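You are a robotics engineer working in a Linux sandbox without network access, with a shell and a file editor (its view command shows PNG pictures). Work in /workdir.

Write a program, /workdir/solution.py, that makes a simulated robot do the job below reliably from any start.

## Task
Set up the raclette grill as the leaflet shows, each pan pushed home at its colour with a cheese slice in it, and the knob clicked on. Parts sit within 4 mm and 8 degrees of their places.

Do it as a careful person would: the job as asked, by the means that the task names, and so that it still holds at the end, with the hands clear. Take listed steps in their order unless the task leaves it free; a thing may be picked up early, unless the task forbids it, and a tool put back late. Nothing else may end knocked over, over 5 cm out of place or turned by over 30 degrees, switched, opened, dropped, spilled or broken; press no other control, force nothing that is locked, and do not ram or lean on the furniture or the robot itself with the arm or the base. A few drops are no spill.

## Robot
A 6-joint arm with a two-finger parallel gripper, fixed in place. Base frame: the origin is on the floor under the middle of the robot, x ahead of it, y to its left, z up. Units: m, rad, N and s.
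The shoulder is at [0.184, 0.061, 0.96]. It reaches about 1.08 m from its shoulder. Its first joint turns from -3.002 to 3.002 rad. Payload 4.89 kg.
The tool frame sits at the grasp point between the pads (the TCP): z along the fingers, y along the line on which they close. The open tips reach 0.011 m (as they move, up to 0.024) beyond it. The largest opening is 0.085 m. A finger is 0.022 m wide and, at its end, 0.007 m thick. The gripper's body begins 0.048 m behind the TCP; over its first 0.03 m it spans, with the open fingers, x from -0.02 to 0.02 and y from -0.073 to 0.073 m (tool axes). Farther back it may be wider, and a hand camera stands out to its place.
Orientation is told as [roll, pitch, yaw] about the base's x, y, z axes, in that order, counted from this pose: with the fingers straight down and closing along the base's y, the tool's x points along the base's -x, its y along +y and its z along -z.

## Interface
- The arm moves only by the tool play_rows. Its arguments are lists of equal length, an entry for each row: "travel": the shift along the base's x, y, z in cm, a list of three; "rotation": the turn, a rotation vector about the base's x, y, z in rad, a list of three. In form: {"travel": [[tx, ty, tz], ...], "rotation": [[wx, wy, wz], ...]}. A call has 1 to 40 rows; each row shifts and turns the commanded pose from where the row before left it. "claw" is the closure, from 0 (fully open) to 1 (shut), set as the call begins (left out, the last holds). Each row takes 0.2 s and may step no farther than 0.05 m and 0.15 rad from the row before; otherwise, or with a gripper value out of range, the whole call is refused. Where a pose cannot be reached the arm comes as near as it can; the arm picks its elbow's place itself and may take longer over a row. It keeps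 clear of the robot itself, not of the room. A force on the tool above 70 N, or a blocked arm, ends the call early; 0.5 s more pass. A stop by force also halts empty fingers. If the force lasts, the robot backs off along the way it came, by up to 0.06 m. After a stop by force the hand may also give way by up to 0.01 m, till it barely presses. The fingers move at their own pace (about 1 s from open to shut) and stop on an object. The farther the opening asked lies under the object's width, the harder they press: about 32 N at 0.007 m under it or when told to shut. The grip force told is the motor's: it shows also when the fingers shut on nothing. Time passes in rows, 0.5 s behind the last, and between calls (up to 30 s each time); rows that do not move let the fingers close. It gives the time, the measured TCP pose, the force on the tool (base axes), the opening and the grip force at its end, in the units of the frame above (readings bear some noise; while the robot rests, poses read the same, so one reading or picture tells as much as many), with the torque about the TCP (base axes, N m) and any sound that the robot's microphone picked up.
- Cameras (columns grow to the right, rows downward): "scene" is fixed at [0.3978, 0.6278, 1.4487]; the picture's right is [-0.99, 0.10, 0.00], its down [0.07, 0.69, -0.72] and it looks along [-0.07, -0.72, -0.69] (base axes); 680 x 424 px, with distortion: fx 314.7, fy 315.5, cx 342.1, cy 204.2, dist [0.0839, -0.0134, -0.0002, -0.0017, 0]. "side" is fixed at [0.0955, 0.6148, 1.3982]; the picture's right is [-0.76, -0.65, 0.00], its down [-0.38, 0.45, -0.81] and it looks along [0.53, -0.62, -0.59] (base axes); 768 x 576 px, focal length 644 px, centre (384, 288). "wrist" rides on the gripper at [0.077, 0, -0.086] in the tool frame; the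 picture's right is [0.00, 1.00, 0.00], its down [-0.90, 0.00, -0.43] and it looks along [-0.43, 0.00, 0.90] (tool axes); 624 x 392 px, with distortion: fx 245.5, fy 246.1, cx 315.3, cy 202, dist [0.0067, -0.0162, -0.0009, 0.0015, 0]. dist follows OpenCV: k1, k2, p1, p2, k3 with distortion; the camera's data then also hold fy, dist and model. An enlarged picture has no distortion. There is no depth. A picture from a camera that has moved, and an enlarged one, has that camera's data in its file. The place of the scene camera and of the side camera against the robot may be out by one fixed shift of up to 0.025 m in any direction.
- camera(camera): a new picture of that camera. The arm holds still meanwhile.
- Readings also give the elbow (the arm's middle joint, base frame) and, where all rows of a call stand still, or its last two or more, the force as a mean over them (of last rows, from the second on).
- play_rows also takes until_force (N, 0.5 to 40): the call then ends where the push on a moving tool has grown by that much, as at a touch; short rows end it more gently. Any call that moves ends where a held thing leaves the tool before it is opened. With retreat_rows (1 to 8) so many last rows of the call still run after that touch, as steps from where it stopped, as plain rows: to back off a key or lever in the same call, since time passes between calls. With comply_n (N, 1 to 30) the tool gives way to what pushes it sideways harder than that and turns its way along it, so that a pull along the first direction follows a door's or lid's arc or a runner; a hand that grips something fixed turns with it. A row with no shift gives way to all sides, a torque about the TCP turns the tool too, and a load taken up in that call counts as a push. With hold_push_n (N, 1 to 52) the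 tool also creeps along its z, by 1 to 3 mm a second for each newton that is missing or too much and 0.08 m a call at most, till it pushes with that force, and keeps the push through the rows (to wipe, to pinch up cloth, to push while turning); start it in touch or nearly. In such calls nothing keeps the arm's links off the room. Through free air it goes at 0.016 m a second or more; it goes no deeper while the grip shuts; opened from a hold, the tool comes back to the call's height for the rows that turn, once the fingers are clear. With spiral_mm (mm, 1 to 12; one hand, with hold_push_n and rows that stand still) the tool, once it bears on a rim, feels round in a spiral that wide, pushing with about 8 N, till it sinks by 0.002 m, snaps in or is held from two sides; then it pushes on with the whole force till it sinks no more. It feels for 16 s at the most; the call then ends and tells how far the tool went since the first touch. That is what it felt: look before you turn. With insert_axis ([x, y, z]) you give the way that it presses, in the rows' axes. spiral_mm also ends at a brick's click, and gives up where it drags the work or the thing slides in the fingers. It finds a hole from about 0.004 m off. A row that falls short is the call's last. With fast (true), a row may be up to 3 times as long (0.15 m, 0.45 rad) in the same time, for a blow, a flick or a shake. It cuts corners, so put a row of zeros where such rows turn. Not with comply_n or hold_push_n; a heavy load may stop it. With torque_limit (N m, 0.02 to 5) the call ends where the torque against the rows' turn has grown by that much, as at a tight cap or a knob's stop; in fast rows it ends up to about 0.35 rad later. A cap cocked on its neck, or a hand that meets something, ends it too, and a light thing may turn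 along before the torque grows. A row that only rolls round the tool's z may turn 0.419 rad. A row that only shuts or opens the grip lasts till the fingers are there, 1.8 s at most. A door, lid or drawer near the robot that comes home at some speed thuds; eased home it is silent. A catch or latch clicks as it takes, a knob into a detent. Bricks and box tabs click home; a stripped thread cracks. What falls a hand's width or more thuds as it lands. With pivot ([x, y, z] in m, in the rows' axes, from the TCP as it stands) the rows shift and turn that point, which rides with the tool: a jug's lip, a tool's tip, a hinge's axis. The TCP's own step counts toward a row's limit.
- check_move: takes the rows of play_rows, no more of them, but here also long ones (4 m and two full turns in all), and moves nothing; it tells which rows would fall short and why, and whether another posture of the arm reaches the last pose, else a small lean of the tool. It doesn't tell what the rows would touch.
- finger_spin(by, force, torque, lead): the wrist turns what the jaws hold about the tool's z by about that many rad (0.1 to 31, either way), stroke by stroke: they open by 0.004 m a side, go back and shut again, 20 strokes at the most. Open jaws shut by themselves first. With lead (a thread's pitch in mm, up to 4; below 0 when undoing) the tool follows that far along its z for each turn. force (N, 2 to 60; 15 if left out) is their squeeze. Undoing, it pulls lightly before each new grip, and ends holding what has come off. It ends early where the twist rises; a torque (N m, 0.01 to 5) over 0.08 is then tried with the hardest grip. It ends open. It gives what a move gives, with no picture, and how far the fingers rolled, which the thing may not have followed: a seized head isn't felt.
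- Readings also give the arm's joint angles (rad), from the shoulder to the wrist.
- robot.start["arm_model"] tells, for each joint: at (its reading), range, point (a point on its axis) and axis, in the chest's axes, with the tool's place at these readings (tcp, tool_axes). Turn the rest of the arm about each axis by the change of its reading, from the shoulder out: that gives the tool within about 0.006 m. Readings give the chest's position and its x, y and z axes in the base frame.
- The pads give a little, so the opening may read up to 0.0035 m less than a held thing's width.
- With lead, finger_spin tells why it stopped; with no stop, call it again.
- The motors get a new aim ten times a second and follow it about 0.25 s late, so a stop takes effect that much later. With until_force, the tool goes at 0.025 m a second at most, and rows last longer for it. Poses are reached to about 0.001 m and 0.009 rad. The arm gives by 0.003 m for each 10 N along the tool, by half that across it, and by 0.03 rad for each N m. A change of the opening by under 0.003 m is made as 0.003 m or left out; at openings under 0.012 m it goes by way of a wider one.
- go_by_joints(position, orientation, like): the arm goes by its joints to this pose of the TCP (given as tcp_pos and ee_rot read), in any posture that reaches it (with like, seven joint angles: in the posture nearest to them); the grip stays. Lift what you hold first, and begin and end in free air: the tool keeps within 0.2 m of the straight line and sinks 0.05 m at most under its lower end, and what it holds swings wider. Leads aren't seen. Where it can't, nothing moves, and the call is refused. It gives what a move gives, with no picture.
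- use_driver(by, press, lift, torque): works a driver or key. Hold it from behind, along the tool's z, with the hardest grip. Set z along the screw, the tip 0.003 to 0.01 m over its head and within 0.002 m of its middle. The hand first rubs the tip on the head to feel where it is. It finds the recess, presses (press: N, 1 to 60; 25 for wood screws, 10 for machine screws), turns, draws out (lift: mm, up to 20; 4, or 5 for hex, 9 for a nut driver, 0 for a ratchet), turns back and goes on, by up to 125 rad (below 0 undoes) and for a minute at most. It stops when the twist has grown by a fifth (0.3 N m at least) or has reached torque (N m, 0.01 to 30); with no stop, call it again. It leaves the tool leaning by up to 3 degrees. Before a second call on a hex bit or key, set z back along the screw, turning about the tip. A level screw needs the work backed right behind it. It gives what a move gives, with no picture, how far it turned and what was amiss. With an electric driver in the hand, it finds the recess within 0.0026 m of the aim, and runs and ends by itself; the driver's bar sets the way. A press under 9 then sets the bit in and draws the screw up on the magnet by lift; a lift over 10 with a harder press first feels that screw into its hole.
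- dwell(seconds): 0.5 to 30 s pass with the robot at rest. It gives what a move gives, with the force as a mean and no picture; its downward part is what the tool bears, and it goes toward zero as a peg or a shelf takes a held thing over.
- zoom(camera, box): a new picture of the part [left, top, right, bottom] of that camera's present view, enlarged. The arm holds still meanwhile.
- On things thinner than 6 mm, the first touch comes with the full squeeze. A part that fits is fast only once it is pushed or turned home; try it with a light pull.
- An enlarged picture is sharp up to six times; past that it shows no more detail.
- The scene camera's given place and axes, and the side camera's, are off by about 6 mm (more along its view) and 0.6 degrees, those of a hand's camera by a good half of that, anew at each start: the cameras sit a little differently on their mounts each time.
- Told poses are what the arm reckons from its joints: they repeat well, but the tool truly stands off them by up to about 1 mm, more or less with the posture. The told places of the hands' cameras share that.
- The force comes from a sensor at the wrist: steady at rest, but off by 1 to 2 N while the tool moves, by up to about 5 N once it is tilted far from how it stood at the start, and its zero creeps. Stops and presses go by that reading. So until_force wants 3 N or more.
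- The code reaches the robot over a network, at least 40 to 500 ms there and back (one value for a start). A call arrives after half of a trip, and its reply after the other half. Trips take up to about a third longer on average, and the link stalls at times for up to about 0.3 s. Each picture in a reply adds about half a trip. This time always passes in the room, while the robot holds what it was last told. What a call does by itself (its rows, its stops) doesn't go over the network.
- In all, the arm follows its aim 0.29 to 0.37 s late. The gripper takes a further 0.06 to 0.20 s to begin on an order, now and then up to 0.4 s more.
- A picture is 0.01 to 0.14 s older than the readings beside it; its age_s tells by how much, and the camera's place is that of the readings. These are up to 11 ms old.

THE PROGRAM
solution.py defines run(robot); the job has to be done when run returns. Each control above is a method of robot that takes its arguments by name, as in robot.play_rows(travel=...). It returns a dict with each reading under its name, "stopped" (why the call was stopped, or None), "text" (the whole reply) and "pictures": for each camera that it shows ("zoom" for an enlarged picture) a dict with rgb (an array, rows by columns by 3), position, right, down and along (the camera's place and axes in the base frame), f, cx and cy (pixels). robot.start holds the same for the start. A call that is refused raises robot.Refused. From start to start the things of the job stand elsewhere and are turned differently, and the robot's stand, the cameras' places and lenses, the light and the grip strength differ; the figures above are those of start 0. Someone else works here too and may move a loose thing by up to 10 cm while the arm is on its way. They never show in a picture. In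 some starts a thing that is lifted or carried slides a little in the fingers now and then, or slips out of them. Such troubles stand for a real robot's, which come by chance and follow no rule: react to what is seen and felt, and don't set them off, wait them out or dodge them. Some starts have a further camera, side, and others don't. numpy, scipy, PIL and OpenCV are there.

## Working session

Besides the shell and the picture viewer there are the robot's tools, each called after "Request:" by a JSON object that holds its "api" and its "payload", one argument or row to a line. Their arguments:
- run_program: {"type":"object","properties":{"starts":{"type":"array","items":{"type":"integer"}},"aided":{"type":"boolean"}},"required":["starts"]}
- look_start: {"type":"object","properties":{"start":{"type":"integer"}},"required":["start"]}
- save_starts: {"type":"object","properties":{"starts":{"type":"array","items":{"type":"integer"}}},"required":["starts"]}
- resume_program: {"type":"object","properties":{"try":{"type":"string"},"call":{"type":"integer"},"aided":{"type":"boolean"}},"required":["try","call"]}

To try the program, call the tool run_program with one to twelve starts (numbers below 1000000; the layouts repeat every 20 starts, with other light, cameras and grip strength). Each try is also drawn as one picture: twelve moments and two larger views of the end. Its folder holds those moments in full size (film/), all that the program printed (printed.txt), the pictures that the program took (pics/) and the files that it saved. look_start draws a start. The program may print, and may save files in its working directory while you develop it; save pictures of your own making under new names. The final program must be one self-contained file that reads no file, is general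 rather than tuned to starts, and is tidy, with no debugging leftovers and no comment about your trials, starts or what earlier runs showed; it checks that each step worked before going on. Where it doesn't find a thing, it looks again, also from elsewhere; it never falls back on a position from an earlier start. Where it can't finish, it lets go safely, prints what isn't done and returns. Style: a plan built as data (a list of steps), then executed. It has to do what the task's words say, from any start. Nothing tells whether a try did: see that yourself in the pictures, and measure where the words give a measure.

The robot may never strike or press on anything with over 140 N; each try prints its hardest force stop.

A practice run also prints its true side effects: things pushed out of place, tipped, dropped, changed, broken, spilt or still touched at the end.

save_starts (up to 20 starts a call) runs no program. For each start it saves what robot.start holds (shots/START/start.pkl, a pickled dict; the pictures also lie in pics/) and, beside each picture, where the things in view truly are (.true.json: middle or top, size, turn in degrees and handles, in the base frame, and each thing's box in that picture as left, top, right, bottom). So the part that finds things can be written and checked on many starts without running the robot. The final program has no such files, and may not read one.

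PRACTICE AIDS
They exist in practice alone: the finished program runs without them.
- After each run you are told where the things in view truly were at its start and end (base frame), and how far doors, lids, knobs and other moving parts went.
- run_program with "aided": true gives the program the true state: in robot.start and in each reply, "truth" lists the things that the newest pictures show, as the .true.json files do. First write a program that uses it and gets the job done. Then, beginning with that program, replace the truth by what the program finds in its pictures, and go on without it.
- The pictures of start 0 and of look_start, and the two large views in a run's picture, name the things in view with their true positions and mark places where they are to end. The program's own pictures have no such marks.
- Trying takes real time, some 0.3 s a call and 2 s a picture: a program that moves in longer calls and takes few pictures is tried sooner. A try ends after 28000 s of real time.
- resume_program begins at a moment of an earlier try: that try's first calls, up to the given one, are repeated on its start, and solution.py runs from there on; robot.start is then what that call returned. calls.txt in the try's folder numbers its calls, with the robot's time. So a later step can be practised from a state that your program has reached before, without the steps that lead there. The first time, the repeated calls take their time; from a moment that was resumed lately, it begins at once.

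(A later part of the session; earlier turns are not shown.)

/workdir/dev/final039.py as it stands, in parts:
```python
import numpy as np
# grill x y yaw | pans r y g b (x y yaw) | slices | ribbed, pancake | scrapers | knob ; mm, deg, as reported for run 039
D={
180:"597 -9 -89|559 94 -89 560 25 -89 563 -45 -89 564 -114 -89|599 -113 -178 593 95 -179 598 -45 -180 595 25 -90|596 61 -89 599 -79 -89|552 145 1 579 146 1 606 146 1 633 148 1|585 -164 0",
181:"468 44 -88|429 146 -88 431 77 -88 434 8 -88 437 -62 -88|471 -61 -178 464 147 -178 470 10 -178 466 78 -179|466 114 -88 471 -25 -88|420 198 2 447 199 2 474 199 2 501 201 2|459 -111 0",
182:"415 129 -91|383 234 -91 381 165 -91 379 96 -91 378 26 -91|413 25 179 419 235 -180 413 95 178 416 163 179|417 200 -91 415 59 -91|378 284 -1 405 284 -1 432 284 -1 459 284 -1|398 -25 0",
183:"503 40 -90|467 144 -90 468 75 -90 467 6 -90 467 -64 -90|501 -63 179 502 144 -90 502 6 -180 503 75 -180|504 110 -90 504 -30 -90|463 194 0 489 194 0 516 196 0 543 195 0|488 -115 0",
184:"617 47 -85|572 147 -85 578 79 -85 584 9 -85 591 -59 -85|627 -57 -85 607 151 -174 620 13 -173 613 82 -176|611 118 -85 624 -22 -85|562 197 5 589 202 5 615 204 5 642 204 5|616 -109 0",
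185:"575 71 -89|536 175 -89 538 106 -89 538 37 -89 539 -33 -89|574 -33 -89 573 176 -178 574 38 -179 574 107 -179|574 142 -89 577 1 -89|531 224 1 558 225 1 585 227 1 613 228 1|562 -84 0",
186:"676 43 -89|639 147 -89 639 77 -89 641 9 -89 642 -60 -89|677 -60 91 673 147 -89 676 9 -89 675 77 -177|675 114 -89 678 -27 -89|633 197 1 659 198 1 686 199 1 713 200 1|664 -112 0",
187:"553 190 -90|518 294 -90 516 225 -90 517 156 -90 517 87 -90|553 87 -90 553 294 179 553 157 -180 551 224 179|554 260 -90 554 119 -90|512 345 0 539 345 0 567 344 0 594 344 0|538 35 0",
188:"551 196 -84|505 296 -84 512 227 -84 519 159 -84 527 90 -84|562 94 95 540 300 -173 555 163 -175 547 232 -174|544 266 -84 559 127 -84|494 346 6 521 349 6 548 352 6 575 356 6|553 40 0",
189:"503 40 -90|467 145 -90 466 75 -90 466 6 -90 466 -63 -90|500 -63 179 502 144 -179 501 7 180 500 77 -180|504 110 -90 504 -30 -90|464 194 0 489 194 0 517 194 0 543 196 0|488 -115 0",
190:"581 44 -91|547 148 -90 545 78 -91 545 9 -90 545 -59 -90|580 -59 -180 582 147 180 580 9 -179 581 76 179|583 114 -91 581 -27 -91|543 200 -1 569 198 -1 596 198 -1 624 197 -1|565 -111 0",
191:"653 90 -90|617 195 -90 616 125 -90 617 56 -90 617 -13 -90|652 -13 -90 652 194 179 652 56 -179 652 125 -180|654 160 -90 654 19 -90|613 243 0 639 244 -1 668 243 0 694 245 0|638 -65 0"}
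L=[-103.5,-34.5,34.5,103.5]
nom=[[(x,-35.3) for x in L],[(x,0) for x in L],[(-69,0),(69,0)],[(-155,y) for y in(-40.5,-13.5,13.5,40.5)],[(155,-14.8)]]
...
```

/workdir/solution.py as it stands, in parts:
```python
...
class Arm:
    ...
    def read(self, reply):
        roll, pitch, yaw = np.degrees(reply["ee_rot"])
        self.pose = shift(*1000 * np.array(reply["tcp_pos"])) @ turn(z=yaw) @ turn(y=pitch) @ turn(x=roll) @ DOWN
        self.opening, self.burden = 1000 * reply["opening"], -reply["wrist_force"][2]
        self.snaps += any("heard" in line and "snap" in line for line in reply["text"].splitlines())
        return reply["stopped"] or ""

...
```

Request:
{"api": "run_program", "payload": {
  "starts": [192,193,194,195,196,197,198,199,200,201,202,203],
  "aided": false
}}

```text
start 192: the program ran to its end; ended at 1281 s after 693 calls; force stops 0; side effects: none; picture: runs/040_start192/film.png
truly, at the start (base frame, m): raclette grill middle [0.503, 0.04, 0.784], turned -90.0 degrees; red raclette pan middle [0.379, 0.325, 0.755], turned 0.0 degrees; yellow raclette pan middle [0.458, 0.325, 0.755], turned 0.0 degrees; green raclette pan middle [0.537, 0.325, 0.755], turned 0.0 degrees; blue raclette pan middle [0.616, 0.325, 0.755], turned 0.0 degrees; raclette slice middle [0.393, 0.447, 0.771], turned -90.0 degrees; raclette slice middle [0.603, 0.447, 0.771], turned -90.0 degrees; raclette slice middle [0.463, 0.447, 0.771], turned -90.0 degrees; raclette slice middle [0.533, 0.447, 0.771], turned -90.0 degrees; ribbed plate middle [0.548, -0.25, 0.76], turned -90.0 degrees; pancake plate middle [0.412, -0.276, 0.76], turned 89.0 degrees; cheese scraper middle [0.562, -0.373, 0.802], turned -90.0 degrees; cheese scraper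 middle [0.506, -0.373, 0.802], turned -90.0 degrees; cheese scraper middle [0.45, -0.373, 0.802], turned -90.0 degrees; cheese scraper middle [0.394, -0.373, 0.802], turned -90.0 degrees; heat knob middle [0.623, -0.37, 0.756], turned -90.0 degrees
truly, at the end (base frame, m): raclette grill middle [0.503, 0.04, 0.784], turned -90.0 degrees; red raclette pan middle [0.468, 0.143, 0.769], turned -90.0 degrees; yellow raclette pan middle [0.469, 0.074, 0.769], turned -90.0 degrees; green raclette pan middle [0.468, 0.005, 0.769], turned -90.0 degrees; blue raclette pan middle [0.468, -0.064, 0.769], turned -90.0 degrees; raclette slice middle [0.504, -0.064, 0.768], turned 179.0 degrees; raclette slice middle [0.504, 0.142, 0.768], turned -179.0 degrees; raclette slice middle [0.503, 0.005, 0.768], turned 179.0 degrees; raclette slice middle [0.504, 0.074, 0.768], turned 180.0 degrees; ribbed plate middle [0.504, 0.111, 0.828], turned -90.0 degrees; pancake plate middle [0.504, -0.03, 0.828], turned -90.0 degrees; cheese scraper middle [0.463, 0.195, 0.836], turned 0.0 degrees; cheese scraper middle [0.489, 0.195, 0.836], turned 0.0 degrees; cheese scraper middle [0.517, 0.195, 0.836], turned 0.0 degrees; cheese scraper middle [0.544, 0.194, 0.836], turned 0.0 degrees; heat knob middle [0.488, -0.115, 0.829], turned -91.0 degrees

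start 193: the program ran to its end; ended at 1209 s after 632 calls; force stops 0; side effects: none; picture: runs/040_start193/film.png
truly, at the start (base frame, m): raclette grill middle [0.603, -0.01, 0.784], turned -90.0 degrees; red raclette pan middle [0.48, 0.271, 0.755], turned 0.0 degrees; yellow raclette pan middle [0.559, 0.272, 0.755], turned 0.0 degrees; green raclette pan middle [0.638, 0.272, 0.755], turned 0.0 degrees; blue raclette pan middle [0.717, 0.272, 0.755], turned 0.0 degrees; raclette slice middle [0.493, 0.394, 0.771], turned -90.0 degrees; raclette slice middle [0.703, 0.394, 0.771], turned -90.0 degrees; raclette slice middle [0.563, 0.394, 0.771], turned -90.0 degrees; raclette slice middle [0.633, 0.394, 0.771], turned -90.0 degrees; ribbed plate middle [0.648, -0.3, 0.76], turned -90.0 degrees; pancake plate middle [0.511, -0.3, 0.76], turned -90.0 degrees; cheese scraper middle [0.661, -0.423, 0.802], turned -90.0 degrees; cheese scraper middle [0.605, -0.423, 0.802], turned -90.0 degrees; cheese scraper middle [0.549, -0.423, 0.802], turned -90.0 degrees; cheese scraper middle [0.493, -0.423, 0.802], turned -90.0 degrees; heat knob middle [0.723, -0.42, 0.756], turned -90.0 degrees
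truly, at the end (base frame, m): raclette grill middle [0.603, -0.01, 0.784], turned -90.0 degrees; red raclette pan middle [0.567, 0.094, 0.769], turned -90.0 degrees; yellow raclette pan middle [0.567, 0.025, 0.769], turned -90.0 degrees; green raclette pan middle [0.566, -0.044, 0.769], turned -90.0 degrees; blue raclette pan middle [0.566, -0.114, 0.769], turned -90.0 degrees; raclette slice middle [0.601, -0.113, 0.768], turned 179.0 degrees; raclette slice middle [0.602, 0.094, 0.768], turned 179.0 degrees; raclette slice middle [0.601, -0.045, 0.768], turned 179.0 degrees; raclette slice middle [0.602, 0.023, 0.768], turned 180.0 degrees; ribbed plate middle [0.603, 0.06, 0.828], turned -90.0 degrees; pancake plate middle [0.603, -0.08, 0.828], turned -90.0 degrees; cheese scraper middle [0.562, 0.144, 0.836], turned 0.0 degrees; cheese scraper middle [0.589, 0.143, 0.836], turned 0.0 degrees; cheese scraper middle [0.616, 0.145, 0.836], turned 0.0 degrees; cheese scraper middle [0.643, 0.145, 0.836], turned 0.0 degrees; heat knob middle [0.587, -0.165, 0.829], turned -91.0 degrees

start 194: the program ran to its end; ended at 1224 s after 632 calls; force stops 0; side effects: none; picture: runs/040_start194/film.png
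truly, at the start (base frame, m): raclette grill middle [0.542, 0.092, 0.784], turned -89.0 degrees; red raclette pan middle [0.43, 0.375, 0.755], turned 0.0 degrees; yellow raclette pan middle [0.509, 0.375, 0.755], turned 0.0 degrees; green raclette pan middle [0.588, 0.375, 0.755], turned 0.0 degrees; blue raclette pan middle [0.667, 0.375, 0.755], turned 0.0 degrees; raclette slice middle [0.443, 0.497, 0.771], turned -90.0 degrees; raclette slice middle [0.653, 0.497, 0.771], turned -90.0 degrees; raclette slice middle [0.513, 0.497, 0.771], turned -90.0 degrees; raclette slice middle [0.583, 0.497, 0.771], turned -90.0 degrees; ribbed plate middle [0.582, -0.197, 0.76], turned -90.0 degrees; pancake plate middle [0.445, -0.198, 0.76], turned -89.0 degrees; cheese scraper middle [0.599, -0.32, 0.802], turned -89.0 degrees; cheese scraper middle [0.543, -0.32, 0.802], turned -89.0 degrees; cheese scraper middle [0.487, -0.321, 0.802], turned -90.0 degrees; cheese scraper middle [0.431, -0.321, 0.802], turned -90.0 degrees; heat knob middle [0.675, -0.322, 0.756], turned 176.0 degrees
truly, at the end (base frame, m): raclette grill middle [0.542, 0.092, 0.784], turned -89.0 degrees; red raclette pan middle [0.506, 0.196, 0.769], turned -89.0 degrees; yellow raclette pan middle [0.507, 0.127, 0.769], turned -89.0 degrees; green raclette pan middle [0.507, 0.057, 0.769], turned -90.0 degrees; blue raclette pan middle [0.508, -0.011, 0.769], turned -89.0 degrees; raclette slice middle [0.542, -0.011, 0.768], turned -179.0 degrees; raclette slice middle [0.541, 0.196, 0.768], turned -179.0 degrees; raclette slice middle [0.541, 0.058, 0.768], turned -180.0 degrees; raclette slice middle [0.542, 0.127, 0.768], turned -178.0 degrees; ribbed plate middle [0.542, 0.163,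 0.828], turned -89.0 degrees; pancake plate middle [0.544, 0.022, 0.828], turned -89.0 degrees; cheese scraper middle [0.499, 0.245, 0.836], turned 1.0 degrees; cheese scraper middle [0.526, 0.247, 0.836], turned 1.0 degrees; cheese scraper middle [0.554, 0.249, 0.836], turned 1.0 degrees; cheese scraper middle [0.58, 0.248, 0.836], turned 1.0 degrees; heat knob middle [0.529, -0.063, 0.829], turned 177.0 degrees

start 195: the program ran to its end; ended at 1079 s after 633 calls; force stops 0; side effects: none; picture: runs/040_start195/film.png
truly, at the start (base frame, m): raclette grill middle [0.577, 0.153, 0.784], turned -90.0 degrees; red raclette pan middle [0.479, 0.425, 0.755], turned 0.0 degrees; yellow raclette pan middle [0.558, 0.425, 0.755], turned 0.0 degrees; green raclette pan middle [0.637, 0.425, 0.755], turned 0.0 degrees; blue raclette pan middle [0.716, 0.425, 0.755], turned 0.0 degrees; raclette slice middle [0.493, 0.547, 0.771], turned -90.0 degrees; raclette slice middle [0.703, 0.547, 0.771], turned -90.0 degrees; raclette slice middle [0.563, 0.547, 0.771], turned -90.0 degrees; raclette slice middle [0.633, 0.547, 0.771], turned -90.0 degrees; ribbed plate middle [0.648, -0.15, 0.76], turned -90.0 degrees; pancake plate middle [0.511, -0.15, 0.76], turned -90.0 degrees; cheese scraper middle [0.662, -0.273, 0.802], turned -90.0 degrees; cheese scraper middle [0.606, -0.273, 0.802], turned -90.0 degrees; cheese scraper middle [0.55, -0.273, 0.802], turned -90.0 degrees; cheese scraper middle [0.494, -0.273, 0.802], turned -90.0 degrees; heat knob middle [0.723, -0.27, 0.756], turned -90.0 degrees
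truly, at the end (base frame, m): raclette grill middle [0.577, 0.153, 0.784], turned -90.0 degrees; red raclette pan middle [0.541, 0.257, 0.769], turned -90.0 degrees; yellow raclette pan middle [0.54, 0.189, 0.769], turned -89.0 degrees; green raclette pan middle [0.54, 0.119, 0.769], turned -90.0 degrees; blue raclette pan middle [0.542, 0.05, 0.769], turned -89.0 degrees; raclette slice middle [0.577, 0.051, 0.768], turned -89.0 degrees; raclette slice middle [0.576, 0.257, 0.768], turned -180.0 degrees; raclette slice middle [0.575, 0.119, 0.768], turned -180.0 degrees; raclette slice middle [0.575, 0.189, 0.768], turned -180.0 degrees; ribbed plate middle [0.577, 0.223, 0.828], turned -90.0 degrees; pancake plate middle [0.578, 0.084, 0.828], turned -90.0 degrees; cheese scraper middle [0.534, 0.309, 0.836], turned 0.0 degrees; cheese scraper middle [0.562, 0.308, 0.836], turned 0.0 degrees; cheese scraper middle [0.589, 0.307, 0.836], turned 0.0 degrees; cheese scraper middle [0.617, 0.307, 0.836], turned 0.0 degrees; heat knob middle [0.563, -0.002, 0.829], turned -90.0 degrees

start 196: the program ran to its end; ended at 1083 s after 640 calls; force stops 0; side effects: none; picture: runs/040_start196/film.png
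truly, at the start (base frame, m): raclette grill middle [0.696, 0.043, 0.784], turned -93.0 degrees; red raclette pan middle [0.58, 0.325, 0.755], turned 0.0 degrees; yellow raclette pan middle [0.659, 0.324, 0.755], turned 0.0 degrees; green raclette pan middle [0.738, 0.324, 0.755], turned 0.0 degrees; blue raclette pan middle [0.817, 0.324, 0.755], turned 0.0 degrees; raclette slice middle [0.593, 0.447, 0.771], turned -90.0 degrees; raclette slice middle [0.803, 0.447, 0.771], turned -90.0 degrees; raclette slice middle [0.663, 0.447, 0.771], turned -90.0 degrees; raclette slice middle [0.733, 0.447, 0.771], turned -90.0 degrees; ribbed plate middle [0.748, -0.25, 0.76], turned -90.0 degrees; pancake plate middle [0.611, -0.25, 0.76], turned -90.0 degrees; cheese scraper middle [0.762, -0.373, 0.802], turned -90.0 degrees; cheese scraper middle [0.706, -0.373, 0.802], turned -90.0 degrees; cheese scraper middle [0.65, -0.373, 0.802], turned -90.0 degrees; cheese scraper middle [0.594, -0.373, 0.802], turned -90.0 degrees; heat knob middle [0.823, -0.37, 0.756], turned -90.0 degrees
truly, at the end (base frame, m): raclette grill middle [0.696, 0.043, 0.784], turned -93.0 degrees; red raclette pan middle [0.665, 0.149, 0.769], turned -93.0 degrees; yellow raclette pan middle [0.662, 0.081, 0.769], turned -93.0 degrees; green raclette pan middle [0.659, 0.011, 0.769], turned -93.0 degrees; blue raclette pan middle [0.656, -0.058, 0.769], turned -92.0 degrees; raclette slice middle [0.693, -0.06, 0.768], turned 89.0 degrees; raclette slice middle [0.7, 0.147, 0.768], turned 178.0 degrees; raclette slice middle [0.695, 0.008, 0.768], turned -93.0 degrees; raclette slice middle [0.697, 0.078, 0.768], turned 177.0 degrees; ribbed plate middle [0.701, 0.113, 0.828], turned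 -93.0 degrees; pancake plate middle [0.694, -0.027, 0.828], turned -93.0 degrees; cheese scraper middle [0.663, 0.201, 0.836], turned -3.0 degrees; cheese scraper middle [0.69, 0.197, 0.836], turned -3.0 degrees; cheese scraper middle [0.717, 0.199, 0.836], turned -3.0 degrees; cheese scraper middle [0.744, 0.197, 0.836], turned -3.0 degrees; heat knob middle [0.674, -0.111, 0.829], turned -94.0 degrees

start 197: the program ran to its end; ended at 1160 s after 634 calls; force stops 0; side effects: none; picture: runs/040_start197/film.png
truly, at the start (base frame, m): raclette grill middle [0.645, 0.1, 0.784], turned -93.0 degrees; red raclette pan middle [0.529, 0.375, 0.755], turned 0.0 degrees; yellow raclette pan middle [0.608, 0.375, 0.755], turned 0.0 degrees; green raclette pan middle [0.687, 0.375, 0.755], turned 0.0 degrees; blue raclette pan middle [0.766, 0.375, 0.755], turned 0.0 degrees; raclette slice middle [0.543, 0.497, 0.771], turned -90.0 degrees; raclette slice middle [0.753, 0.497, 0.771], turned -90.0 degrees; raclette slice middle [0.613, 0.497, 0.771], turned -90.0 degrees; raclette slice middle [0.683, 0.497, 0.771], turned -90.0 degrees; ribbed plate middle [0.698, -0.2, 0.76], turned -90.0 degrees; pancake plate middle [0.561, -0.2, 0.76], turned -90.0 degrees; cheese scraper middle [0.712, -0.323, 0.802], turned -90.0 degrees; cheese scraper middle [0.656, -0.323, 0.802], turned -90.0 degrees; cheese scraper middle [0.6, -0.323, 0.802], turned -90.0 degrees; cheese scraper middle [0.544, -0.323, 0.802], turned -90.0 degrees; heat knob middle [0.773, -0.32, 0.756], turned -90.0 degrees
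truly, at the end (base frame, m): raclette grill middle [0.645, 0.1, 0.784], turned -93.0 degrees; red raclette pan middle [0.614, 0.207, 0.769], turned -93.0 degrees; yellow raclette pan middle [0.611, 0.137, 0.769], turned -93.0 degrees; green raclette pan middle [0.607, 0.069, 0.769], turned -93.0 degrees; blue raclette pan middle [0.604, 0.0, 0.769], turned -93.0 degrees; raclette slice middle [0.64, -0.003, 0.768], turned -93.0 degrees; raclette slice middle [0.649, 0.205, 0.768], turned 177.0 degrees; raclette slice middle [0.642, 0.065, 0.768], turned 176.0 degrees; raclette slice middle [0.647, 0.134, 0.768], turned 177.0 degrees; ribbed plate middle [0.649, 0.17, 0.828], turned -93.0 degrees; pancake plate middle [0.643, 0.031, 0.828], turned -93.0 degrees; cheese scraper middle [0.613, 0.258, 0.836], turned -3.0 degrees; cheese scraper middle [0.64, 0.256, 0.836], turned -3.0 degrees; cheese scraper middle [0.667, 0.255, 0.836], turned -3.0 degrees; cheese scraper middle [0.693, 0.253, 0.836], turned -3.0 degrees; heat knob middle [0.622, -0.054, 0.829], turned -93.0 degrees

start 198: the program ran to its end; ended at 1220 s after 673 calls; force stops 0; side effects: none; picture: runs/040_start198/film.png
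truly, at the start (base frame, m): raclette grill middle [0.553, 0.09, 0.784], turned -90.0 degrees; red raclette pan middle [0.429, 0.375, 0.755], turned 0.0 degrees; yellow raclette pan middle [0.508, 0.375, 0.755], turned 0.0 degrees; green raclette pan middle [0.587, 0.375, 0.755], turned 0.0 degrees; blue raclette pan middle [0.666, 0.375, 0.755], turned 0.0 degrees; raclette slice middle [0.443, 0.497, 0.771], turned -90.0 degrees; raclette slice middle [0.653, 0.497, 0.771], turned -90.0 degrees; raclette slice middle [0.513, 0.497, 0.771], turned -90.0 degrees; raclette slice middle [0.583, 0.497, 0.771], turned -90.0 degrees; ribbed plate middle [0.598, -0.2, 0.76], turned -90.0 degrees; pancake plate middle [0.461, -0.2, 0.76], turned -90.0 degrees; cheese scraper middle [0.612, -0.323, 0.802], turned -90.0 degrees; cheese scraper middle [0.556, -0.323, 0.802], turned -90.0 degrees; cheese scraper middle [0.5, -0.323, 0.802], turned -90.0 degrees; cheese scraper middle [0.444, -0.323, 0.802], turned -90.0 degrees; heat knob middle [0.673, -0.32, 0.756], turned -90.0 degrees
truly, at the end (base frame, m): raclette grill middle [0.553, 0.09, 0.784], turned -90.0 degrees; red raclette pan middle [0.518, 0.195, 0.769], turned -90.0 degrees; yellow raclette pan middle [0.518, 0.125, 0.769], turned -90.0 degrees; green raclette pan middle [0.517, 0.056, 0.769], turned -90.0 degrees; blue raclette pan middle [0.517, -0.013, 0.769], turned -90.0 degrees; raclette slice middle [0.552, -0.013, 0.768], turned 180.0 degrees; raclette slice middle [0.553, 0.195, 0.768], turned -180.0 degrees; raclette slice middle [0.552, 0.055, 0.768], turned 179.0 degrees; raclette slice middle [0.553, 0.125, 0.768], turned -180.0 degrees; ribbed plate middle [0.554, 0.16, 0.828], turned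 -90.0 degrees; pancake plate middle [0.554, 0.02, 0.828], turned -90.0 degrees; cheese scraper middle [0.512, 0.246, 0.836], turned 0.0 degrees; cheese scraper middle [0.54, 0.246, 0.836], turned 0.0 degrees; cheese scraper middle [0.566, 0.245, 0.836], turned 0.0 degrees; cheese scraper middle [0.594, 0.245, 0.836], turned 0.0 degrees; heat knob middle [0.538, -0.065, 0.829], turned -92.0 degrees

start 199: the program ran to its end; ended at 1108 s after 668 calls; force stops 0; side effects: none; picture: runs/040_start199/film.png
truly, at the start (base frame, m): raclette grill middle [0.553, 0.09, 0.784], turned -90.0 degrees; red raclette pan middle [0.429, 0.375, 0.755], turned 0.0 degrees; yellow raclette pan middle [0.508, 0.375, 0.755], turned 0.0 degrees; green raclette pan middle [0.587, 0.375, 0.755], turned 0.0 degrees; blue raclette pan middle [0.666, 0.375, 0.755], turned 0.0 degrees; raclette slice middle [0.443, 0.497, 0.771], turned -90.0 degrees; raclette slice middle [0.653, 0.497, 0.771], turned -90.0 degrees; raclette slice middle [0.513, 0.497, 0.771], turned -90.0 degrees; raclette slice middle [0.583, 0.497, 0.771], turned -90.0 degrees; ribbed plate middle [0.598, -0.2, 0.76], turned -90.0 degrees; pancake plate middle [0.461, -0.2, 0.76], turned -90.0 degrees; cheese scraper middle [0.612, -0.323, 0.802], turned -90.0 degrees; cheese scraper middle [0.556, -0.323, 0.802], turned -90.0 degrees; cheese scraper middle [0.5, -0.323, 0.802], turned -90.0 degrees; cheese scraper middle [0.444, -0.323, 0.802], turned -90.0 degrees; heat knob middle [0.673, -0.32, 0.756], turned -90.0 degrees
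truly, at the end (base frame, m): raclette grill middle [0.553, 0.09, 0.784], turned -90.0 degrees; red raclette pan middle [0.518, 0.194, 0.769], turned -90.0 degrees; yellow raclette pan middle [0.518, 0.125, 0.769], turned -90.0 degrees; green raclette pan middle [0.517, 0.055, 0.769], turned -90.0 degrees; blue raclette pan middle [0.517, -0.014, 0.769], turned -90.0 degrees; raclette slice middle [0.552, -0.014, 0.768], turned 179.0 degrees; raclette slice middle [0.553, 0.194, 0.768], turned -178.0 degrees; raclette slice middle [0.552, 0.054, 0.768], turned -180.0 degrees; raclette slice middle [0.553, 0.124, 0.768], turned 179.0 degrees; ribbed plate middle [0.554, 0.161, 0.828], turned -90.0 degrees; pancake plate middle [0.554, 0.019, 0.828], turned -90.0 degrees; cheese scraper middle [0.513, 0.245, 0.836], turned 0.0 degrees; cheese scraper middle [0.541, 0.246, 0.836], turned 0.0 degrees; cheese scraper middle [0.566, 0.246, 0.836], turned 0.0 degrees; cheese scraper middle [0.594, 0.244, 0.836], turned 0.0 degrees; heat knob middle [0.538, -0.065, 0.829], turned -90.0 degrees

start 200: the program ran to its end; ended at 1139 s after 655 calls; force stops 0; side effects: none; picture: runs/040_start200/film.png
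truly, at the start (base frame, m): raclette grill middle [0.597, -0.009, 0.784], turned -89.0 degrees; red raclette pan middle [0.479, 0.275, 0.755], turned 0.0 degrees; yellow raclette pan middle [0.558, 0.275, 0.755], turned 0.0 degrees; green raclette pan middle [0.637, 0.275, 0.755], turned 0.0 degrees; blue raclette pan middle [0.716, 0.275, 0.755], turned 0.0 degrees; raclette slice middle [0.493, 0.397, 0.771], turned -90.0 degrees; raclette slice middle [0.703, 0.397, 0.771], turned -90.0 degrees; raclette slice middle [0.563, 0.397, 0.771], turned -90.0 degrees; raclette slice middle [0.633, 0.397, 0.771], turned -90.0 degrees; ribbed plate middle [0.648, -0.3, 0.76], turned -90.0 degrees; pancake plate middle [0.511, -0.3, 0.76], turned -90.0 degrees; cheese scraper middle [0.662, -0.423, 0.802], turned -90.0 degrees; cheese scraper middle [0.606, -0.423, 0.802], turned -90.0 degrees; cheese scraper middle [0.55, -0.423, 0.802], turned -90.0 degrees; cheese scraper middle [0.494, -0.423, 0.802], turned -90.0 degrees; heat knob middle [0.723, -0.42, 0.756], turned -90.0 degrees
truly, at the end (base frame, m): raclette grill middle [0.52, 0.005, 0.784], turned -89.0 degrees; red raclette pan middle [0.481, 0.108, 0.769], turned -88.0 degrees; yellow raclette pan middle [0.482, 0.039, 0.769], turned -89.0 degrees; green raclette pan middle [0.484, -0.03, 0.769], turned -88.0 degrees; blue raclette pan middle [0.486, -0.1, 0.769], turned -89.0 degrees; raclette slice middle [0.521, -0.099, 0.768], turned -180.0 degrees; raclette slice middle [0.516, 0.108, 0.768], turned -178.0 degrees; raclette slice middle [0.52, -0.029, 0.768], turned -179.0 degrees; raclette slice middle [0.518, 0.039, 0.768], turned -178.0 degrees; ribbed plate middle [0.519, 0.075, 0.828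], turned -89.0 degrees; pancake plate middle [0.522, -0.066, 0.828], turned -89.0 degrees; cheese scraper middle [0.475, 0.157, 0.836], turned 1.0 degrees; cheese scraper middle [0.502, 0.158, 0.836], turned 1.0 degrees; cheese scraper middle [0.529, 0.159, 0.836], turned 2.0 degrees; cheese scraper middle [0.555, 0.16, 0.836], turned 1.0 degrees; heat knob middle [0.508, -0.151, 0.829], turned -88.0 degrees

start 201: the program ran to its end; ended at 1237 s after 631 calls; force stops 0; side effects: none; picture: runs/040_start201/film.png
truly, at the start (base frame, m): raclette grill middle [0.468, 0.044, 0.784], turned -88.0 degrees; red raclette pan middle [0.379, 0.325, 0.755], turned 0.0 degrees; yellow raclette pan middle [0.458, 0.325, 0.755], turned 0.0 degrees; green raclette pan middle [0.537, 0.325, 0.755], turned 0.0 degrees; blue raclette pan middle [0.616, 0.325, 0.755], turned 0.0 degrees; raclette slice middle [0.393, 0.447, 0.771], turned -90.0 degrees; raclette slice middle [0.603, 0.447, 0.771], turned -90.0 degrees; raclette slice middle [0.463, 0.447, 0.771], turned -90.0 degrees; raclette slice middle [0.533, 0.447, 0.771], turned -90.0 degrees; ribbed plate middle [0.548, -0.25, 0.76], turned -90.0 degrees; pancake plate middle [0.411, -0.25, 0.76], turned -90.0 degrees; cheese scraper middle [0.562, -0.373, 0.802], turned -90.0 degrees; cheese scraper middle [0.506, -0.373, 0.802], turned -90.0 degrees; cheese scraper middle [0.45, -0.373, 0.802], turned -90.0 degrees; cheese scraper middle [0.394, -0.373, 0.802], turned -90.0 degrees; heat knob middle [0.623, -0.37, 0.756], turned -90.0 degrees
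truly, at the end (base frame, m): raclette grill middle [0.468, 0.044, 0.784], turned -88.0 degrees; red raclette pan middle [0.428, 0.146, 0.769], turned -88.0 degrees; yellow raclette pan middle [0.43, 0.077, 0.769], turned -88.0 degrees; green raclette pan middle [0.433, 0.009, 0.769], turned -88.0 degrees; blue raclette pan middle [0.436, -0.06, 0.769], turned -88.0 degrees; raclette slice middle [0.471, -0.058, 0.768], turned -178.0 degrees; raclette slice middle [0.464, 0.148, 0.768], turned -178.0 degrees; raclette slice middle [0.468, 0.011, 0.768], turned -177.0 degrees; raclette slice middle [0.465, 0.079, 0.768], turned -178.0 degrees; ribbed plate middle [0.466, 0.115, 0.828], turned -88.0 degrees; pancake plate middle [0.471, -0.024, 0.828], turned -88.0 degrees; cheese scraper middle [0.421, 0.196, 0.836], turned 2.0 degrees; cheese scraper middle [0.448, 0.198, 0.836], turned 2.0 degrees; cheese scraper middle [0.474, 0.201, 0.836], turned 2.0 degrees; cheese scraper middle [0.502, 0.201, 0.836], turned 2.0 degrees; heat knob middle [0.459, -0.111, 0.829], turned -88.0 degrees

start 202: the program ran to its end; ended at 1056 s after 633 calls; force stops 0; side effects: none; picture: runs/040_start202/film.png
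truly, at the start (base frame, m): raclette grill middle [0.481, 0.147, 0.784], turned -89.0 degrees; red raclette pan middle [0.379, 0.425, 0.755], turned 0.0 degrees; yellow raclette pan middle [0.458, 0.425, 0.755], turned 0.0 degrees; green raclette pan middle [0.537, 0.425, 0.755], turned 0.0 degrees; blue raclette pan middle [0.616, 0.425, 0.755], turned 0.0 degrees; raclette slice middle [0.393, 0.547, 0.771], turned -90.0 degrees; raclette slice middle [0.603, 0.547, 0.771], turned -90.0 degrees; raclette slice middle [0.463, 0.547, 0.771], turned -90.0 degrees; raclette slice middle [0.533, 0.547, 0.771], turned -90.0 degrees; ribbed plate middle [0.548, -0.15, 0.76], turned -90.0 degrees; pancake plate middle [0.411, -0.15, 0.76], turned -90.0 degrees; cheese scraper middle [0.562, -0.273, 0.802], turned -90.0 degrees; cheese scraper middle [0.506, -0.273, 0.802], turned -90.0 degrees; cheese scraper middle [0.45, -0.273, 0.802], turned -90.0 degrees; cheese scraper middle [0.394, -0.273, 0.802], turned -90.0 degrees; heat knob middle [0.623, -0.27, 0.756], turned -90.0 degrees
truly, at the end (base frame, m): raclette grill middle [0.481, 0.147, 0.784], turned -89.0 degrees; red raclette pan middle [0.442, 0.25, 0.769], turned -89.0 degrees; yellow raclette pan middle [0.444, 0.181, 0.769], turned -89.0 degrees; green raclette pan middle [0.445, 0.113, 0.769], turned -89.0 degrees; blue raclette pan middle [0.447, 0.042, 0.769], turned -89.0 degrees; raclette slice middle [0.481, 0.043, 0.768], turned -179.0 degrees; raclette slice middle [0.477, 0.25, 0.768], turned -178.0 degrees; raclette slice middle [0.48, 0.114, 0.768], turned -179.0 degrees; raclette slice middle [0.479, 0.181, 0.768], turned -179.0 degrees; ribbed plate middle [0.48, 0.217, 0.828],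 turned -89.0 degrees; pancake plate middle [0.483, 0.077, 0.828], turned -89.0 degrees; cheese scraper middle [0.437, 0.301, 0.836], turned 1.0 degrees; cheese scraper middle [0.463, 0.301, 0.836], turned 1.0 degrees; cheese scraper middle [0.492, 0.303, 0.836], turned 1.0 degrees; cheese scraper middle [0.517, 0.301, 0.836], turned 1.0 degrees; heat knob middle [0.469, -0.009, 0.829], turned -88.0 degrees

start 203: the program ran to its end; ended at 1148 s after 697 calls; force stops 0; side effects: none; picture: runs/040_start203/film.png
truly, at the start (base frame, m): raclette grill middle [0.503, 0.04, 0.784], turned -90.0 degrees; red raclette pan middle [0.38, 0.325, 0.755], turned 0.0 degrees; yellow raclette pan middle [0.459, 0.325, 0.755], turned 0.0 degrees; green raclette pan middle [0.538, 0.325, 0.755], turned 0.0 degrees; blue raclette pan middle [0.617, 0.324, 0.755], turned 0.0 degrees; raclette slice middle [0.393, 0.447, 0.771], turned -90.0 degrees; raclette slice middle [0.603, 0.447, 0.771], turned -90.0 degrees; raclette slice middle [0.463, 0.447, 0.771], turned -90.0 degrees; raclette slice middle [0.533, 0.447, 0.771], turned -90.0 degrees; ribbed plate middle [0.548, -0.25, 0.76], turned -90.0 degrees; pancake plate middle [0.409, -0.234, 0.76], turned -176.0 degrees; cheese scraper middle [0.562, -0.373, 0.802], turned -90.0 degrees; cheese scraper middle [0.506, -0.373, 0.802], turned -90.0 degrees; cheese scraper middle [0.45, -0.373, 0.802], turned -90.0 degrees; cheese scraper middle [0.393, -0.373, 0.802], turned -90.0 degrees; heat knob middle [0.623, -0.37, 0.756], turned -90.0 degrees
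truly, at the end (base frame, m): raclette grill middle [0.503, 0.04, 0.784], turned -90.0 degrees; red raclette pan middle [0.469, 0.144, 0.769], turned -90.0 degrees; yellow raclette pan middle [0.468, 0.075, 0.769], turned -90.0 degrees; green raclette pan middle [0.467, 0.005, 0.769], turned -90.0 degrees; blue raclette pan middle [0.468, -0.063, 0.769], turned -91.0 degrees; raclette slice middle [0.504, -0.064, 0.768], turned 179.0 degrees; raclette slice middle [0.504, 0.142, 0.768], turned -180.0 degrees; raclette slice middle [0.502, 0.005, 0.768], turned -180.0 degrees; raclette slice middle [0.504, 0.074, 0.768], turned -180.0 degrees; ribbed plate middle [0.504, 0.111, 0.828], turned -90.0 degrees; pancake plate middle [0.504, -0.031, 0.828], turned -90.0 degrees; cheese scraper middle [0.463, 0.193, 0.836], turned 0.0 degrees; cheese scraper middle [0.49, 0.195, 0.836], turned 0.0 degrees; cheese scraper middle [0.517, 0.193, 0.836], turned 0.0 degrees; cheese scraper middle [0.544, 0.196, 0.836], turned 0.0 degrees; heat knob middle [0.488, -0.115, 0.829], turned -91.0 degrees
```

```bash
cd /workdir && python - <<'E'
import re
src=open('dev/final039.py').read()
tail=src[src.index('L=[-103.5'):src.index('print()\n')]
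D='''import numpy as np
D={
192:"503 40 -90|468 143 -90 469 74 -90 468 5 -90 468 -64 -90|504 -64 179 504 142 -179 503 5 179 504 74 180|504 111 -90 504 -30 -90|463 195 0 489 195 0 517 195 0 544 194 0|488 -115 0",
193:"603 -10 -90|567 94 -90 567 25 -90 566 -44 -90 566 -114 -90|601 -113 179 602 94 179 601 -45 179 602 23 180|603 60 -90 603 -80 -90|562 144 0 589 143 0 616 145 0 643 145 0|587 -165 0",
194:"542 92 -89|506 196 -89 507 127 -89 507 57 -90 508 -11 -89|542 -11 -179 541 196 -179 541 58 -180 542 127 -178|542 163 -89 544 22 -89|499 245 1 526 247 1 554 249 1 580 248 1|529 -63 0",
195:"577 153 -90|541 257 -90 540 189 -89 540 119 -90 542 50 -89|577 51 -89 576 257 -180 575 119 -180 575 189 -180|577 223 -90 578 84 -90|534 309 0 562 308 0 589 307 0 617 307 0|563 -2 0",
196:"696 43 -93|665 149 -93 662 81 -93 659 11 -93 656 -58 -92|693 -60 89 700 147 178 695 8 -93 697 78 177|701 113 -93 694 -27 -93|663 201 -3 690 197 -3 717 199 -3 744 197 -3|674 -111 0",
197:"645 100 -93|614 207 -93 611 137 -93 607 69 -93 604 0 -93|640 -3 -93 649 205 177 642 65 176 647 134 177|649 170 -93 643 31 -93|613 258 -3 640 256 -3 667 255 -3 693 253 -3|622 -54 0",
198:"553 90 -90|518 195 -90 518 125 -90 517 56 -90 517 -13 -90|552 -13 180 553 195 -180 552 55 179 553 125 -180|554 160 -90 554 20 -90|512 246 0 540 246 0 566 245 0 594 245 0|538 -65 0",
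199:"553 90 -90|518 194 -90 518 125 -90 517 55 -90 517 -14 -90|552 -14 179 553 194 -178 552 54 -180 553 124 179|554 161 -90 554 19 -90|513 245 0 541 246 0 566 246 0 594 244 0|538 -65 0",
200:"520 5 -89|481 108 -88 482 39 -89 484 -30 -88 486 -100 -89|521 -99 -180 516 108 -178 520 -29 -179 518 39 -178|519 75 -89 522 -66 -89|475 157 1 502 158 1 529 159 2 555 160 1|508 -151 0",
201:"468 44 -88|428 146 -88 430 77 -88 433 9 -88 436 -60 -88|471 -58 -178 464 148 -178 468 11 -177 465 79 -178|466 115 -88 471 -24 -88|421 196 2 448 198 2 474 201 2 502 201 2|459 -111 0",
202:"481 147 -89|442 250 -89 444 181 -89 445 113 -89 447 42 -89|481 43 -179 477 250 -178 480 114 -179 479 181 -179|480 217 -89 483 77 -89|437 301 1 463 301 1 492 303 1 517 301 1|469 -9 0",
203:"503 40 -90|469 144 -90 468 75 -90 467 5 -90 468 -63 -91|504 -64 179 504 142 -180 502 5 -180 504 74 -180|504 111 -90 504 -31 -90|463 193 0 490 195 0 517 193 0 544 196 0|488 -115 0"}
'''
open('dev/final040.py','w').write(D+tail)
E
python dev/final040.py; for d in runs/040_*; do echo "$d printed: [$(cat $d/printed.txt | tr '\n' '|')]"; done; cmp solution.py runs/040_start203/solution.py && echo same; grep -n "def click" -A16 solution.py; grep -n "def read" -A22 solution.py; grep -n "def move" -A36 solution.py; head -30 solution.py
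```

```text
192 {'pan': '1.4mm/0d', 'slice': '1.7mm/1d', 'plate': '2.2mm/0d', 'scraper': '1.0mm/0d', 'knob': '0.1mm/0d'}
193 {'pan': '1.7mm/0d', 'slice': '2.0mm/1d', 'plate': '1.0mm/0d', 'scraper': '2.2mm/0d', 'knob': '0.9mm/0d'}
194 {'pan': '1.2mm/1d', 'slice': '1.5mm/1d', 'plate': '2.2mm/0d', 'scraper': '1.9mm/0d', 'knob': '0.3mm/0d'}
195 {'pan': '2.3mm/1d', 'slice': '2.3mm/1d', 'plate': '1.1mm/0d', 'scraper': '1.9mm/0d', 'knob': '0.3mm/0d'}
196 {'pan': '1.9mm/1d', 'slice': '1.9mm/2d', 'plate': '2.1mm/0d', 'scraper': '1.8mm/0d', 'knob': '0.2mm/0d'}
197 {'pan': '2.2mm/0d', 'slice': '2.2mm/1d', 'plate': '1.7mm/0d', 'scraper': '1.1mm/0d', 'knob': '0.0mm/0d'}
198 {'pan': '1.5mm/0d', 'slice': '1.5mm/1d', 'plate': '1.5mm/0d', 'scraper': '1.2mm/0d', 'knob': '0.1mm/0d'}
199 {'pan': '0.9mm/0d', 'slice': '1.8mm/2d', 'plate': '2.3mm/0d', 'scraper': '1.5mm/0d', 'knob': '0.2mm/0d'}
200 {'pan': '1.9mm/1d', 'slice': '1.6mm/1d', 'plate': '2.0mm/0d', 'scraper': '2.1mm/1d', 'knob': '1.2mm/0d'}
201 {'pan': '1.5mm/0d', 'slice': '2.0mm/1d', 'plate': '2.2mm/0d', 'scraper': '1.9mm/0d', 'knob': '0.7mm/0d'}
202 {'pan': '1.9mm/0d', 'slice': '2.3mm/1d', 'plate': '1.2mm/0d', 'scraper': '2.2mm/0d', 'knob': '0.9mm/0d'}
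203 {'pan': '1.2mm/1d', 'slice': '1.7mm/1d', 'plate': '2.3mm/0d', 'scraper': '2.1mm/0d', 'knob': '0.1mm/0d'}
runs/040_start192 printed: []
runs/040_start193 printed: []
runs/040_start194 printed: []
runs/040_start195 printed: []
runs/040_start196 printed: []
runs/040_start197 printed: []
runs/040_start198 printed: []
runs/040_start199 printed: []
runs/040_start200 printed: []
runs/040_start201 printed: []
runs/040_start202 printed: []
runs/040_start203 printed: []
same
616:    def click(self):
617-        """Presses what it holds down, feeling round for the seat, and tells whether it was heard to snap on."""
618-        before = self.snaps
619-        self.read(self.robot.play_rows(**rows([self.pose] * 6), hold_push_n=28, spiral_mm=4, insert_axis=[0, 0, -1]))
620-        return self.snaps > before
621-
622-    def rest(self):
623-        self.read(self.robot.dwell(seconds=0.8))
624-
625-    def view(self, points):
626-        """A picture from where the hand stands, enlarged to the points."""
627-        self.rest()
628-        local = moved(inv(self.pose @ self.eye @ self.mount), points)
629-        size = np.array(self.lens["rgb"].shape[1::-1])
630-        pixels = self.lens["f"] * local[:, :2] / np.maximum(local[:, 2:], 1) + (self.lens["cx"], self.lens["cy"])
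631-        low, high = pixels.min(axis=0).clip(0, size), pixels.max(axis=0).clip(0, size)
632-        half = size / 2 * np.clip(max((high - low) / size), 1 / 5, 1)
561:    def read(self, reply):
562-        roll, pitch, yaw = np.degrees(reply["ee_rot"])
563-        self.pose = shift(*1000 * np.array(reply["tcp_pos"])) @ turn(z=yaw) @ turn(y=pitch) @ turn(x=roll) @ DOWN
564-        self.opening, self.burden = 1000 * reply["opening"], -reply["wrist_force"][2]
565-        self.snaps += any("heard" in line and "snap" in line for line in reply["text"].splitlines())
566-        return reply["stopped"] or ""
567-
568-    def body(self, opening=None):
569-        return HAND + CAMERA + fingers(round(self.opening if opening is None else opening))
570-
571-    @property
572-    def pads(self):
573-        """The middle of the pads, with y along their line of closing and x level."""
574-        pose = self.pose @ shift(z=12)
575-        level = np.cross(pose[:3, 1], (0, 0, 1))
576-        pose[:3, 0], pose[:3, 2] = level / norm(level), np.cross(level / norm(level), pose[:3, 1])
577-        return pose
578-
579-    def reaches(self, poses):
580-        for stride in (30, 45, 70, 110, 200):
581-            steps = [self.pose] + path([self.pose, *poses], stride, stride / 4)
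582-            if len(steps) <= 41:
583-                break
46:def moved(pose, points):
47-    return np.asarray(points, float) @ pose[:3, :3].T + pose[:3, 3]
48-
49-
50-def heading(pose):
51-    return np.degrees(np.arctan2(pose[1, 0], pose[0, 0]))
52-
53-
54-def slant(direction):
55-    """The angle between a unit vector and straight up."""
56-    return np.degrees(np.arccos(np.clip(direction[2], -1, 1)))
57-
58-
59-class Solid:
60-    """A convex piece of one colour (None: it only hides and obstructs)."""
61-
62-    def __init__(self, colour, points):
63-        hull = ConvexHull(points)
64-        self.colour = colour
65-        self.points = hull.points[hull.vertices]
66-        self.planes = np.unique(hull.equations.round(5), axis=0)
67-        self.middle = (self.points.min(0) + self.points.max(0)) / 2
68-        self.radius = norm(self.points - self.middle, axis=1).max()
69-
70-    def at(self, pose):
71-        solid = copy.copy(self)
72-        solid.points, solid.middle = moved(pose, self.points), moved(pose, self.middle)
73-        solid.planes = self.planes @ inv(pose)
74-        return solid
75-
76-    def distance(self, points):
77-        """A lower bound of each point's distance, negative inside."""
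78-        return (points @ self.planes[:, :3].T + self.planes[:, 3]).max(axis=1)
79-
80-    def gap(self, other):
81-        """A lower bound of the gap to another solid, negative where they overlap."""
82-        return max((b.points @ a.planes[:, :3].T + a.planes[:, 3]).min(axis=0).max()
--
589:    def move(self, *poses, stride=40, guard=None):
590-        """Goes through the poses; tells whether it got there before the force grew by guard."""
591-        stops = [self.pose] + [pose for pose in poses for _ in range(2)]  # a still row keeps each corner sharp
592-        steps = [self.pose] + path(stops, stride, np.clip(stride / 4, 1, 7.5))
593-        options = {"until_force": guard} if guard else {}
594-        while len(steps) > 1:
595-            stopped = self.read(self.robot.play_rows(**rows(steps[:41]), **options))
596-            if not stopped:
597-                steps = steps[40:]
598-            elif "left the tool" in stopped:
599-                if not self.still_holds():
600-                    raise Trouble("it slipped out of the fingers")
601-                nearest = np.argmin([norm(bearing(step) - bearing(self.pose)) for step in steps[:41]])
602-                steps = [self.pose] + path([self.pose, *steps[nearest + 1:]], stride, 7.5)
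603-            elif guard:
604-                return False
605-            else:
606-                raise Trouble(stopped)
607-        if norm(spot(self.pose) - spot(poses[-1])) > 10:
608-            raise Trouble("the arm fell short")
609-        return True
610-
611-    def grip(self, opening):
612-        if min(opening, self.opening) < 84:
613-            claw = float(np.clip(1 - opening / 85, 0, 1))
614-            self.read(self.robot.play_rows(travel=[[0, 0, 0]], rotation=[[0, 0, 0]], claw=claw))
615-
616-    def click(self):
617-        """Presses what it holds down, feeling round for the seat, and tells whether it was heard to snap on."""
618-        before = self.snaps
619-        self.read(self.robot.play_rows(**rows([self.pose] * 6), hold_push_n=28, spiral_mm=4, insert_axis=[0, 0, -1]))
620-        return self.snaps > before
621-
622-    def rest(self):
623-        self.read(self.robot.dwell(seconds=0.8))
624-
625-    def view(self, points):
"""Sets up the raclette grill as its leaflet shows.

Every part is found by fitting its outline in pictures of the wrist camera, carried low, eased
into its place under a force guard, and checked there by picture. One that was moved or has
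fallen is searched for and taken up anew.
Lengths are in mm and angles in degrees; a pose is a 4 x 4 matrix.
"""
import copy
import itertools
from contextlib import suppress
from dataclasses import dataclass, field, replace
from functools import lru_cache

import cv2
import numpy as np
from scipy.spatial import ConvexHull
from scipy.spatial.transform import Rotation

inv = np.linalg.inv
norm = np.linalg.norm


# ---------------------------------------------------------------- poses and solids

def shift(x=0.0, y=0.0, z=0.0):
    pose = np.eye(4)
    pose[:3, 3] = x, y, z
    return pose
```

View /workdir/runs/040_start200/film.png

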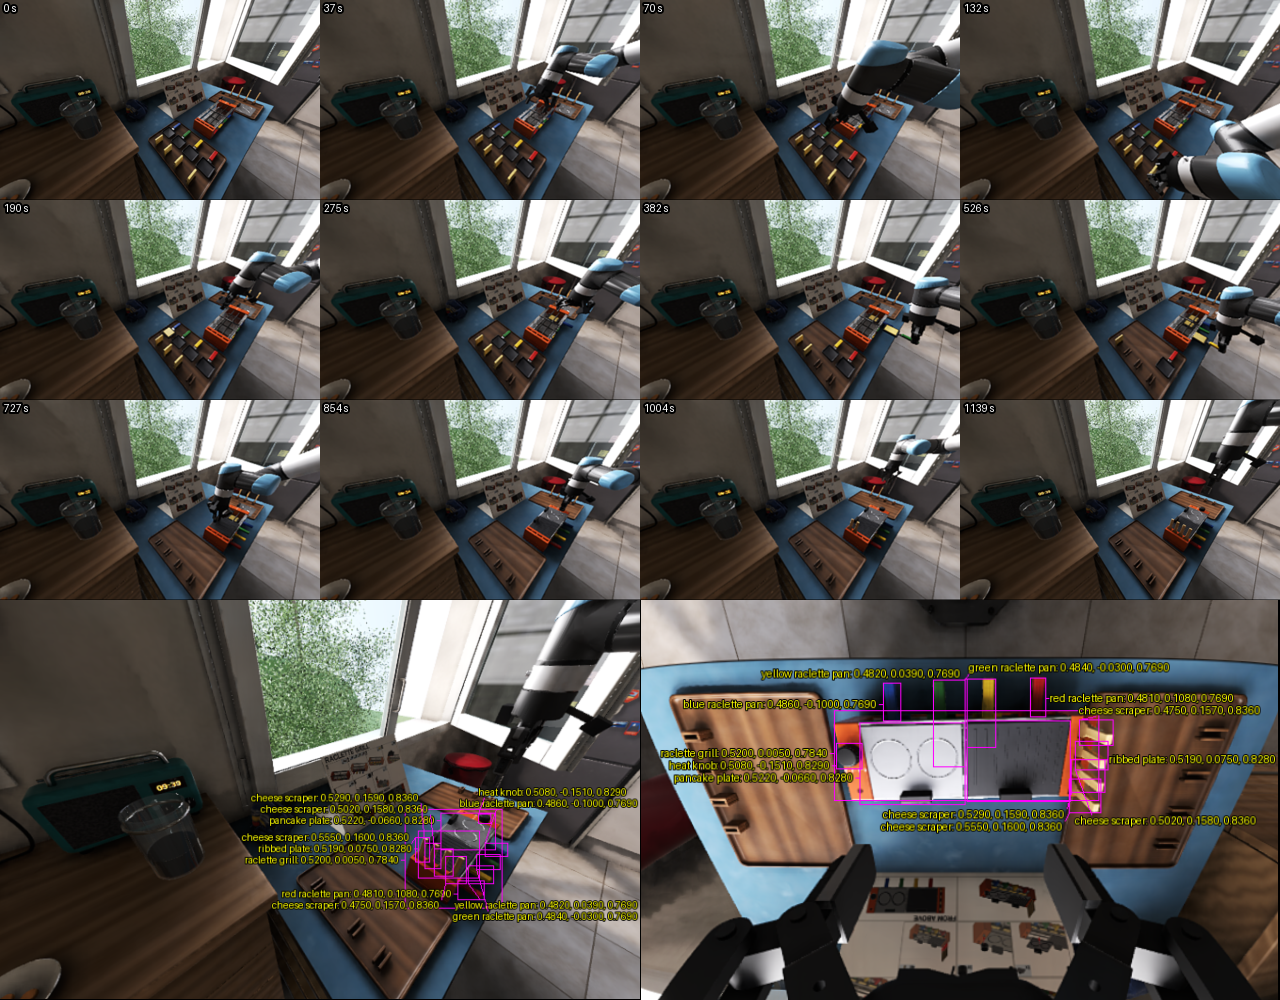

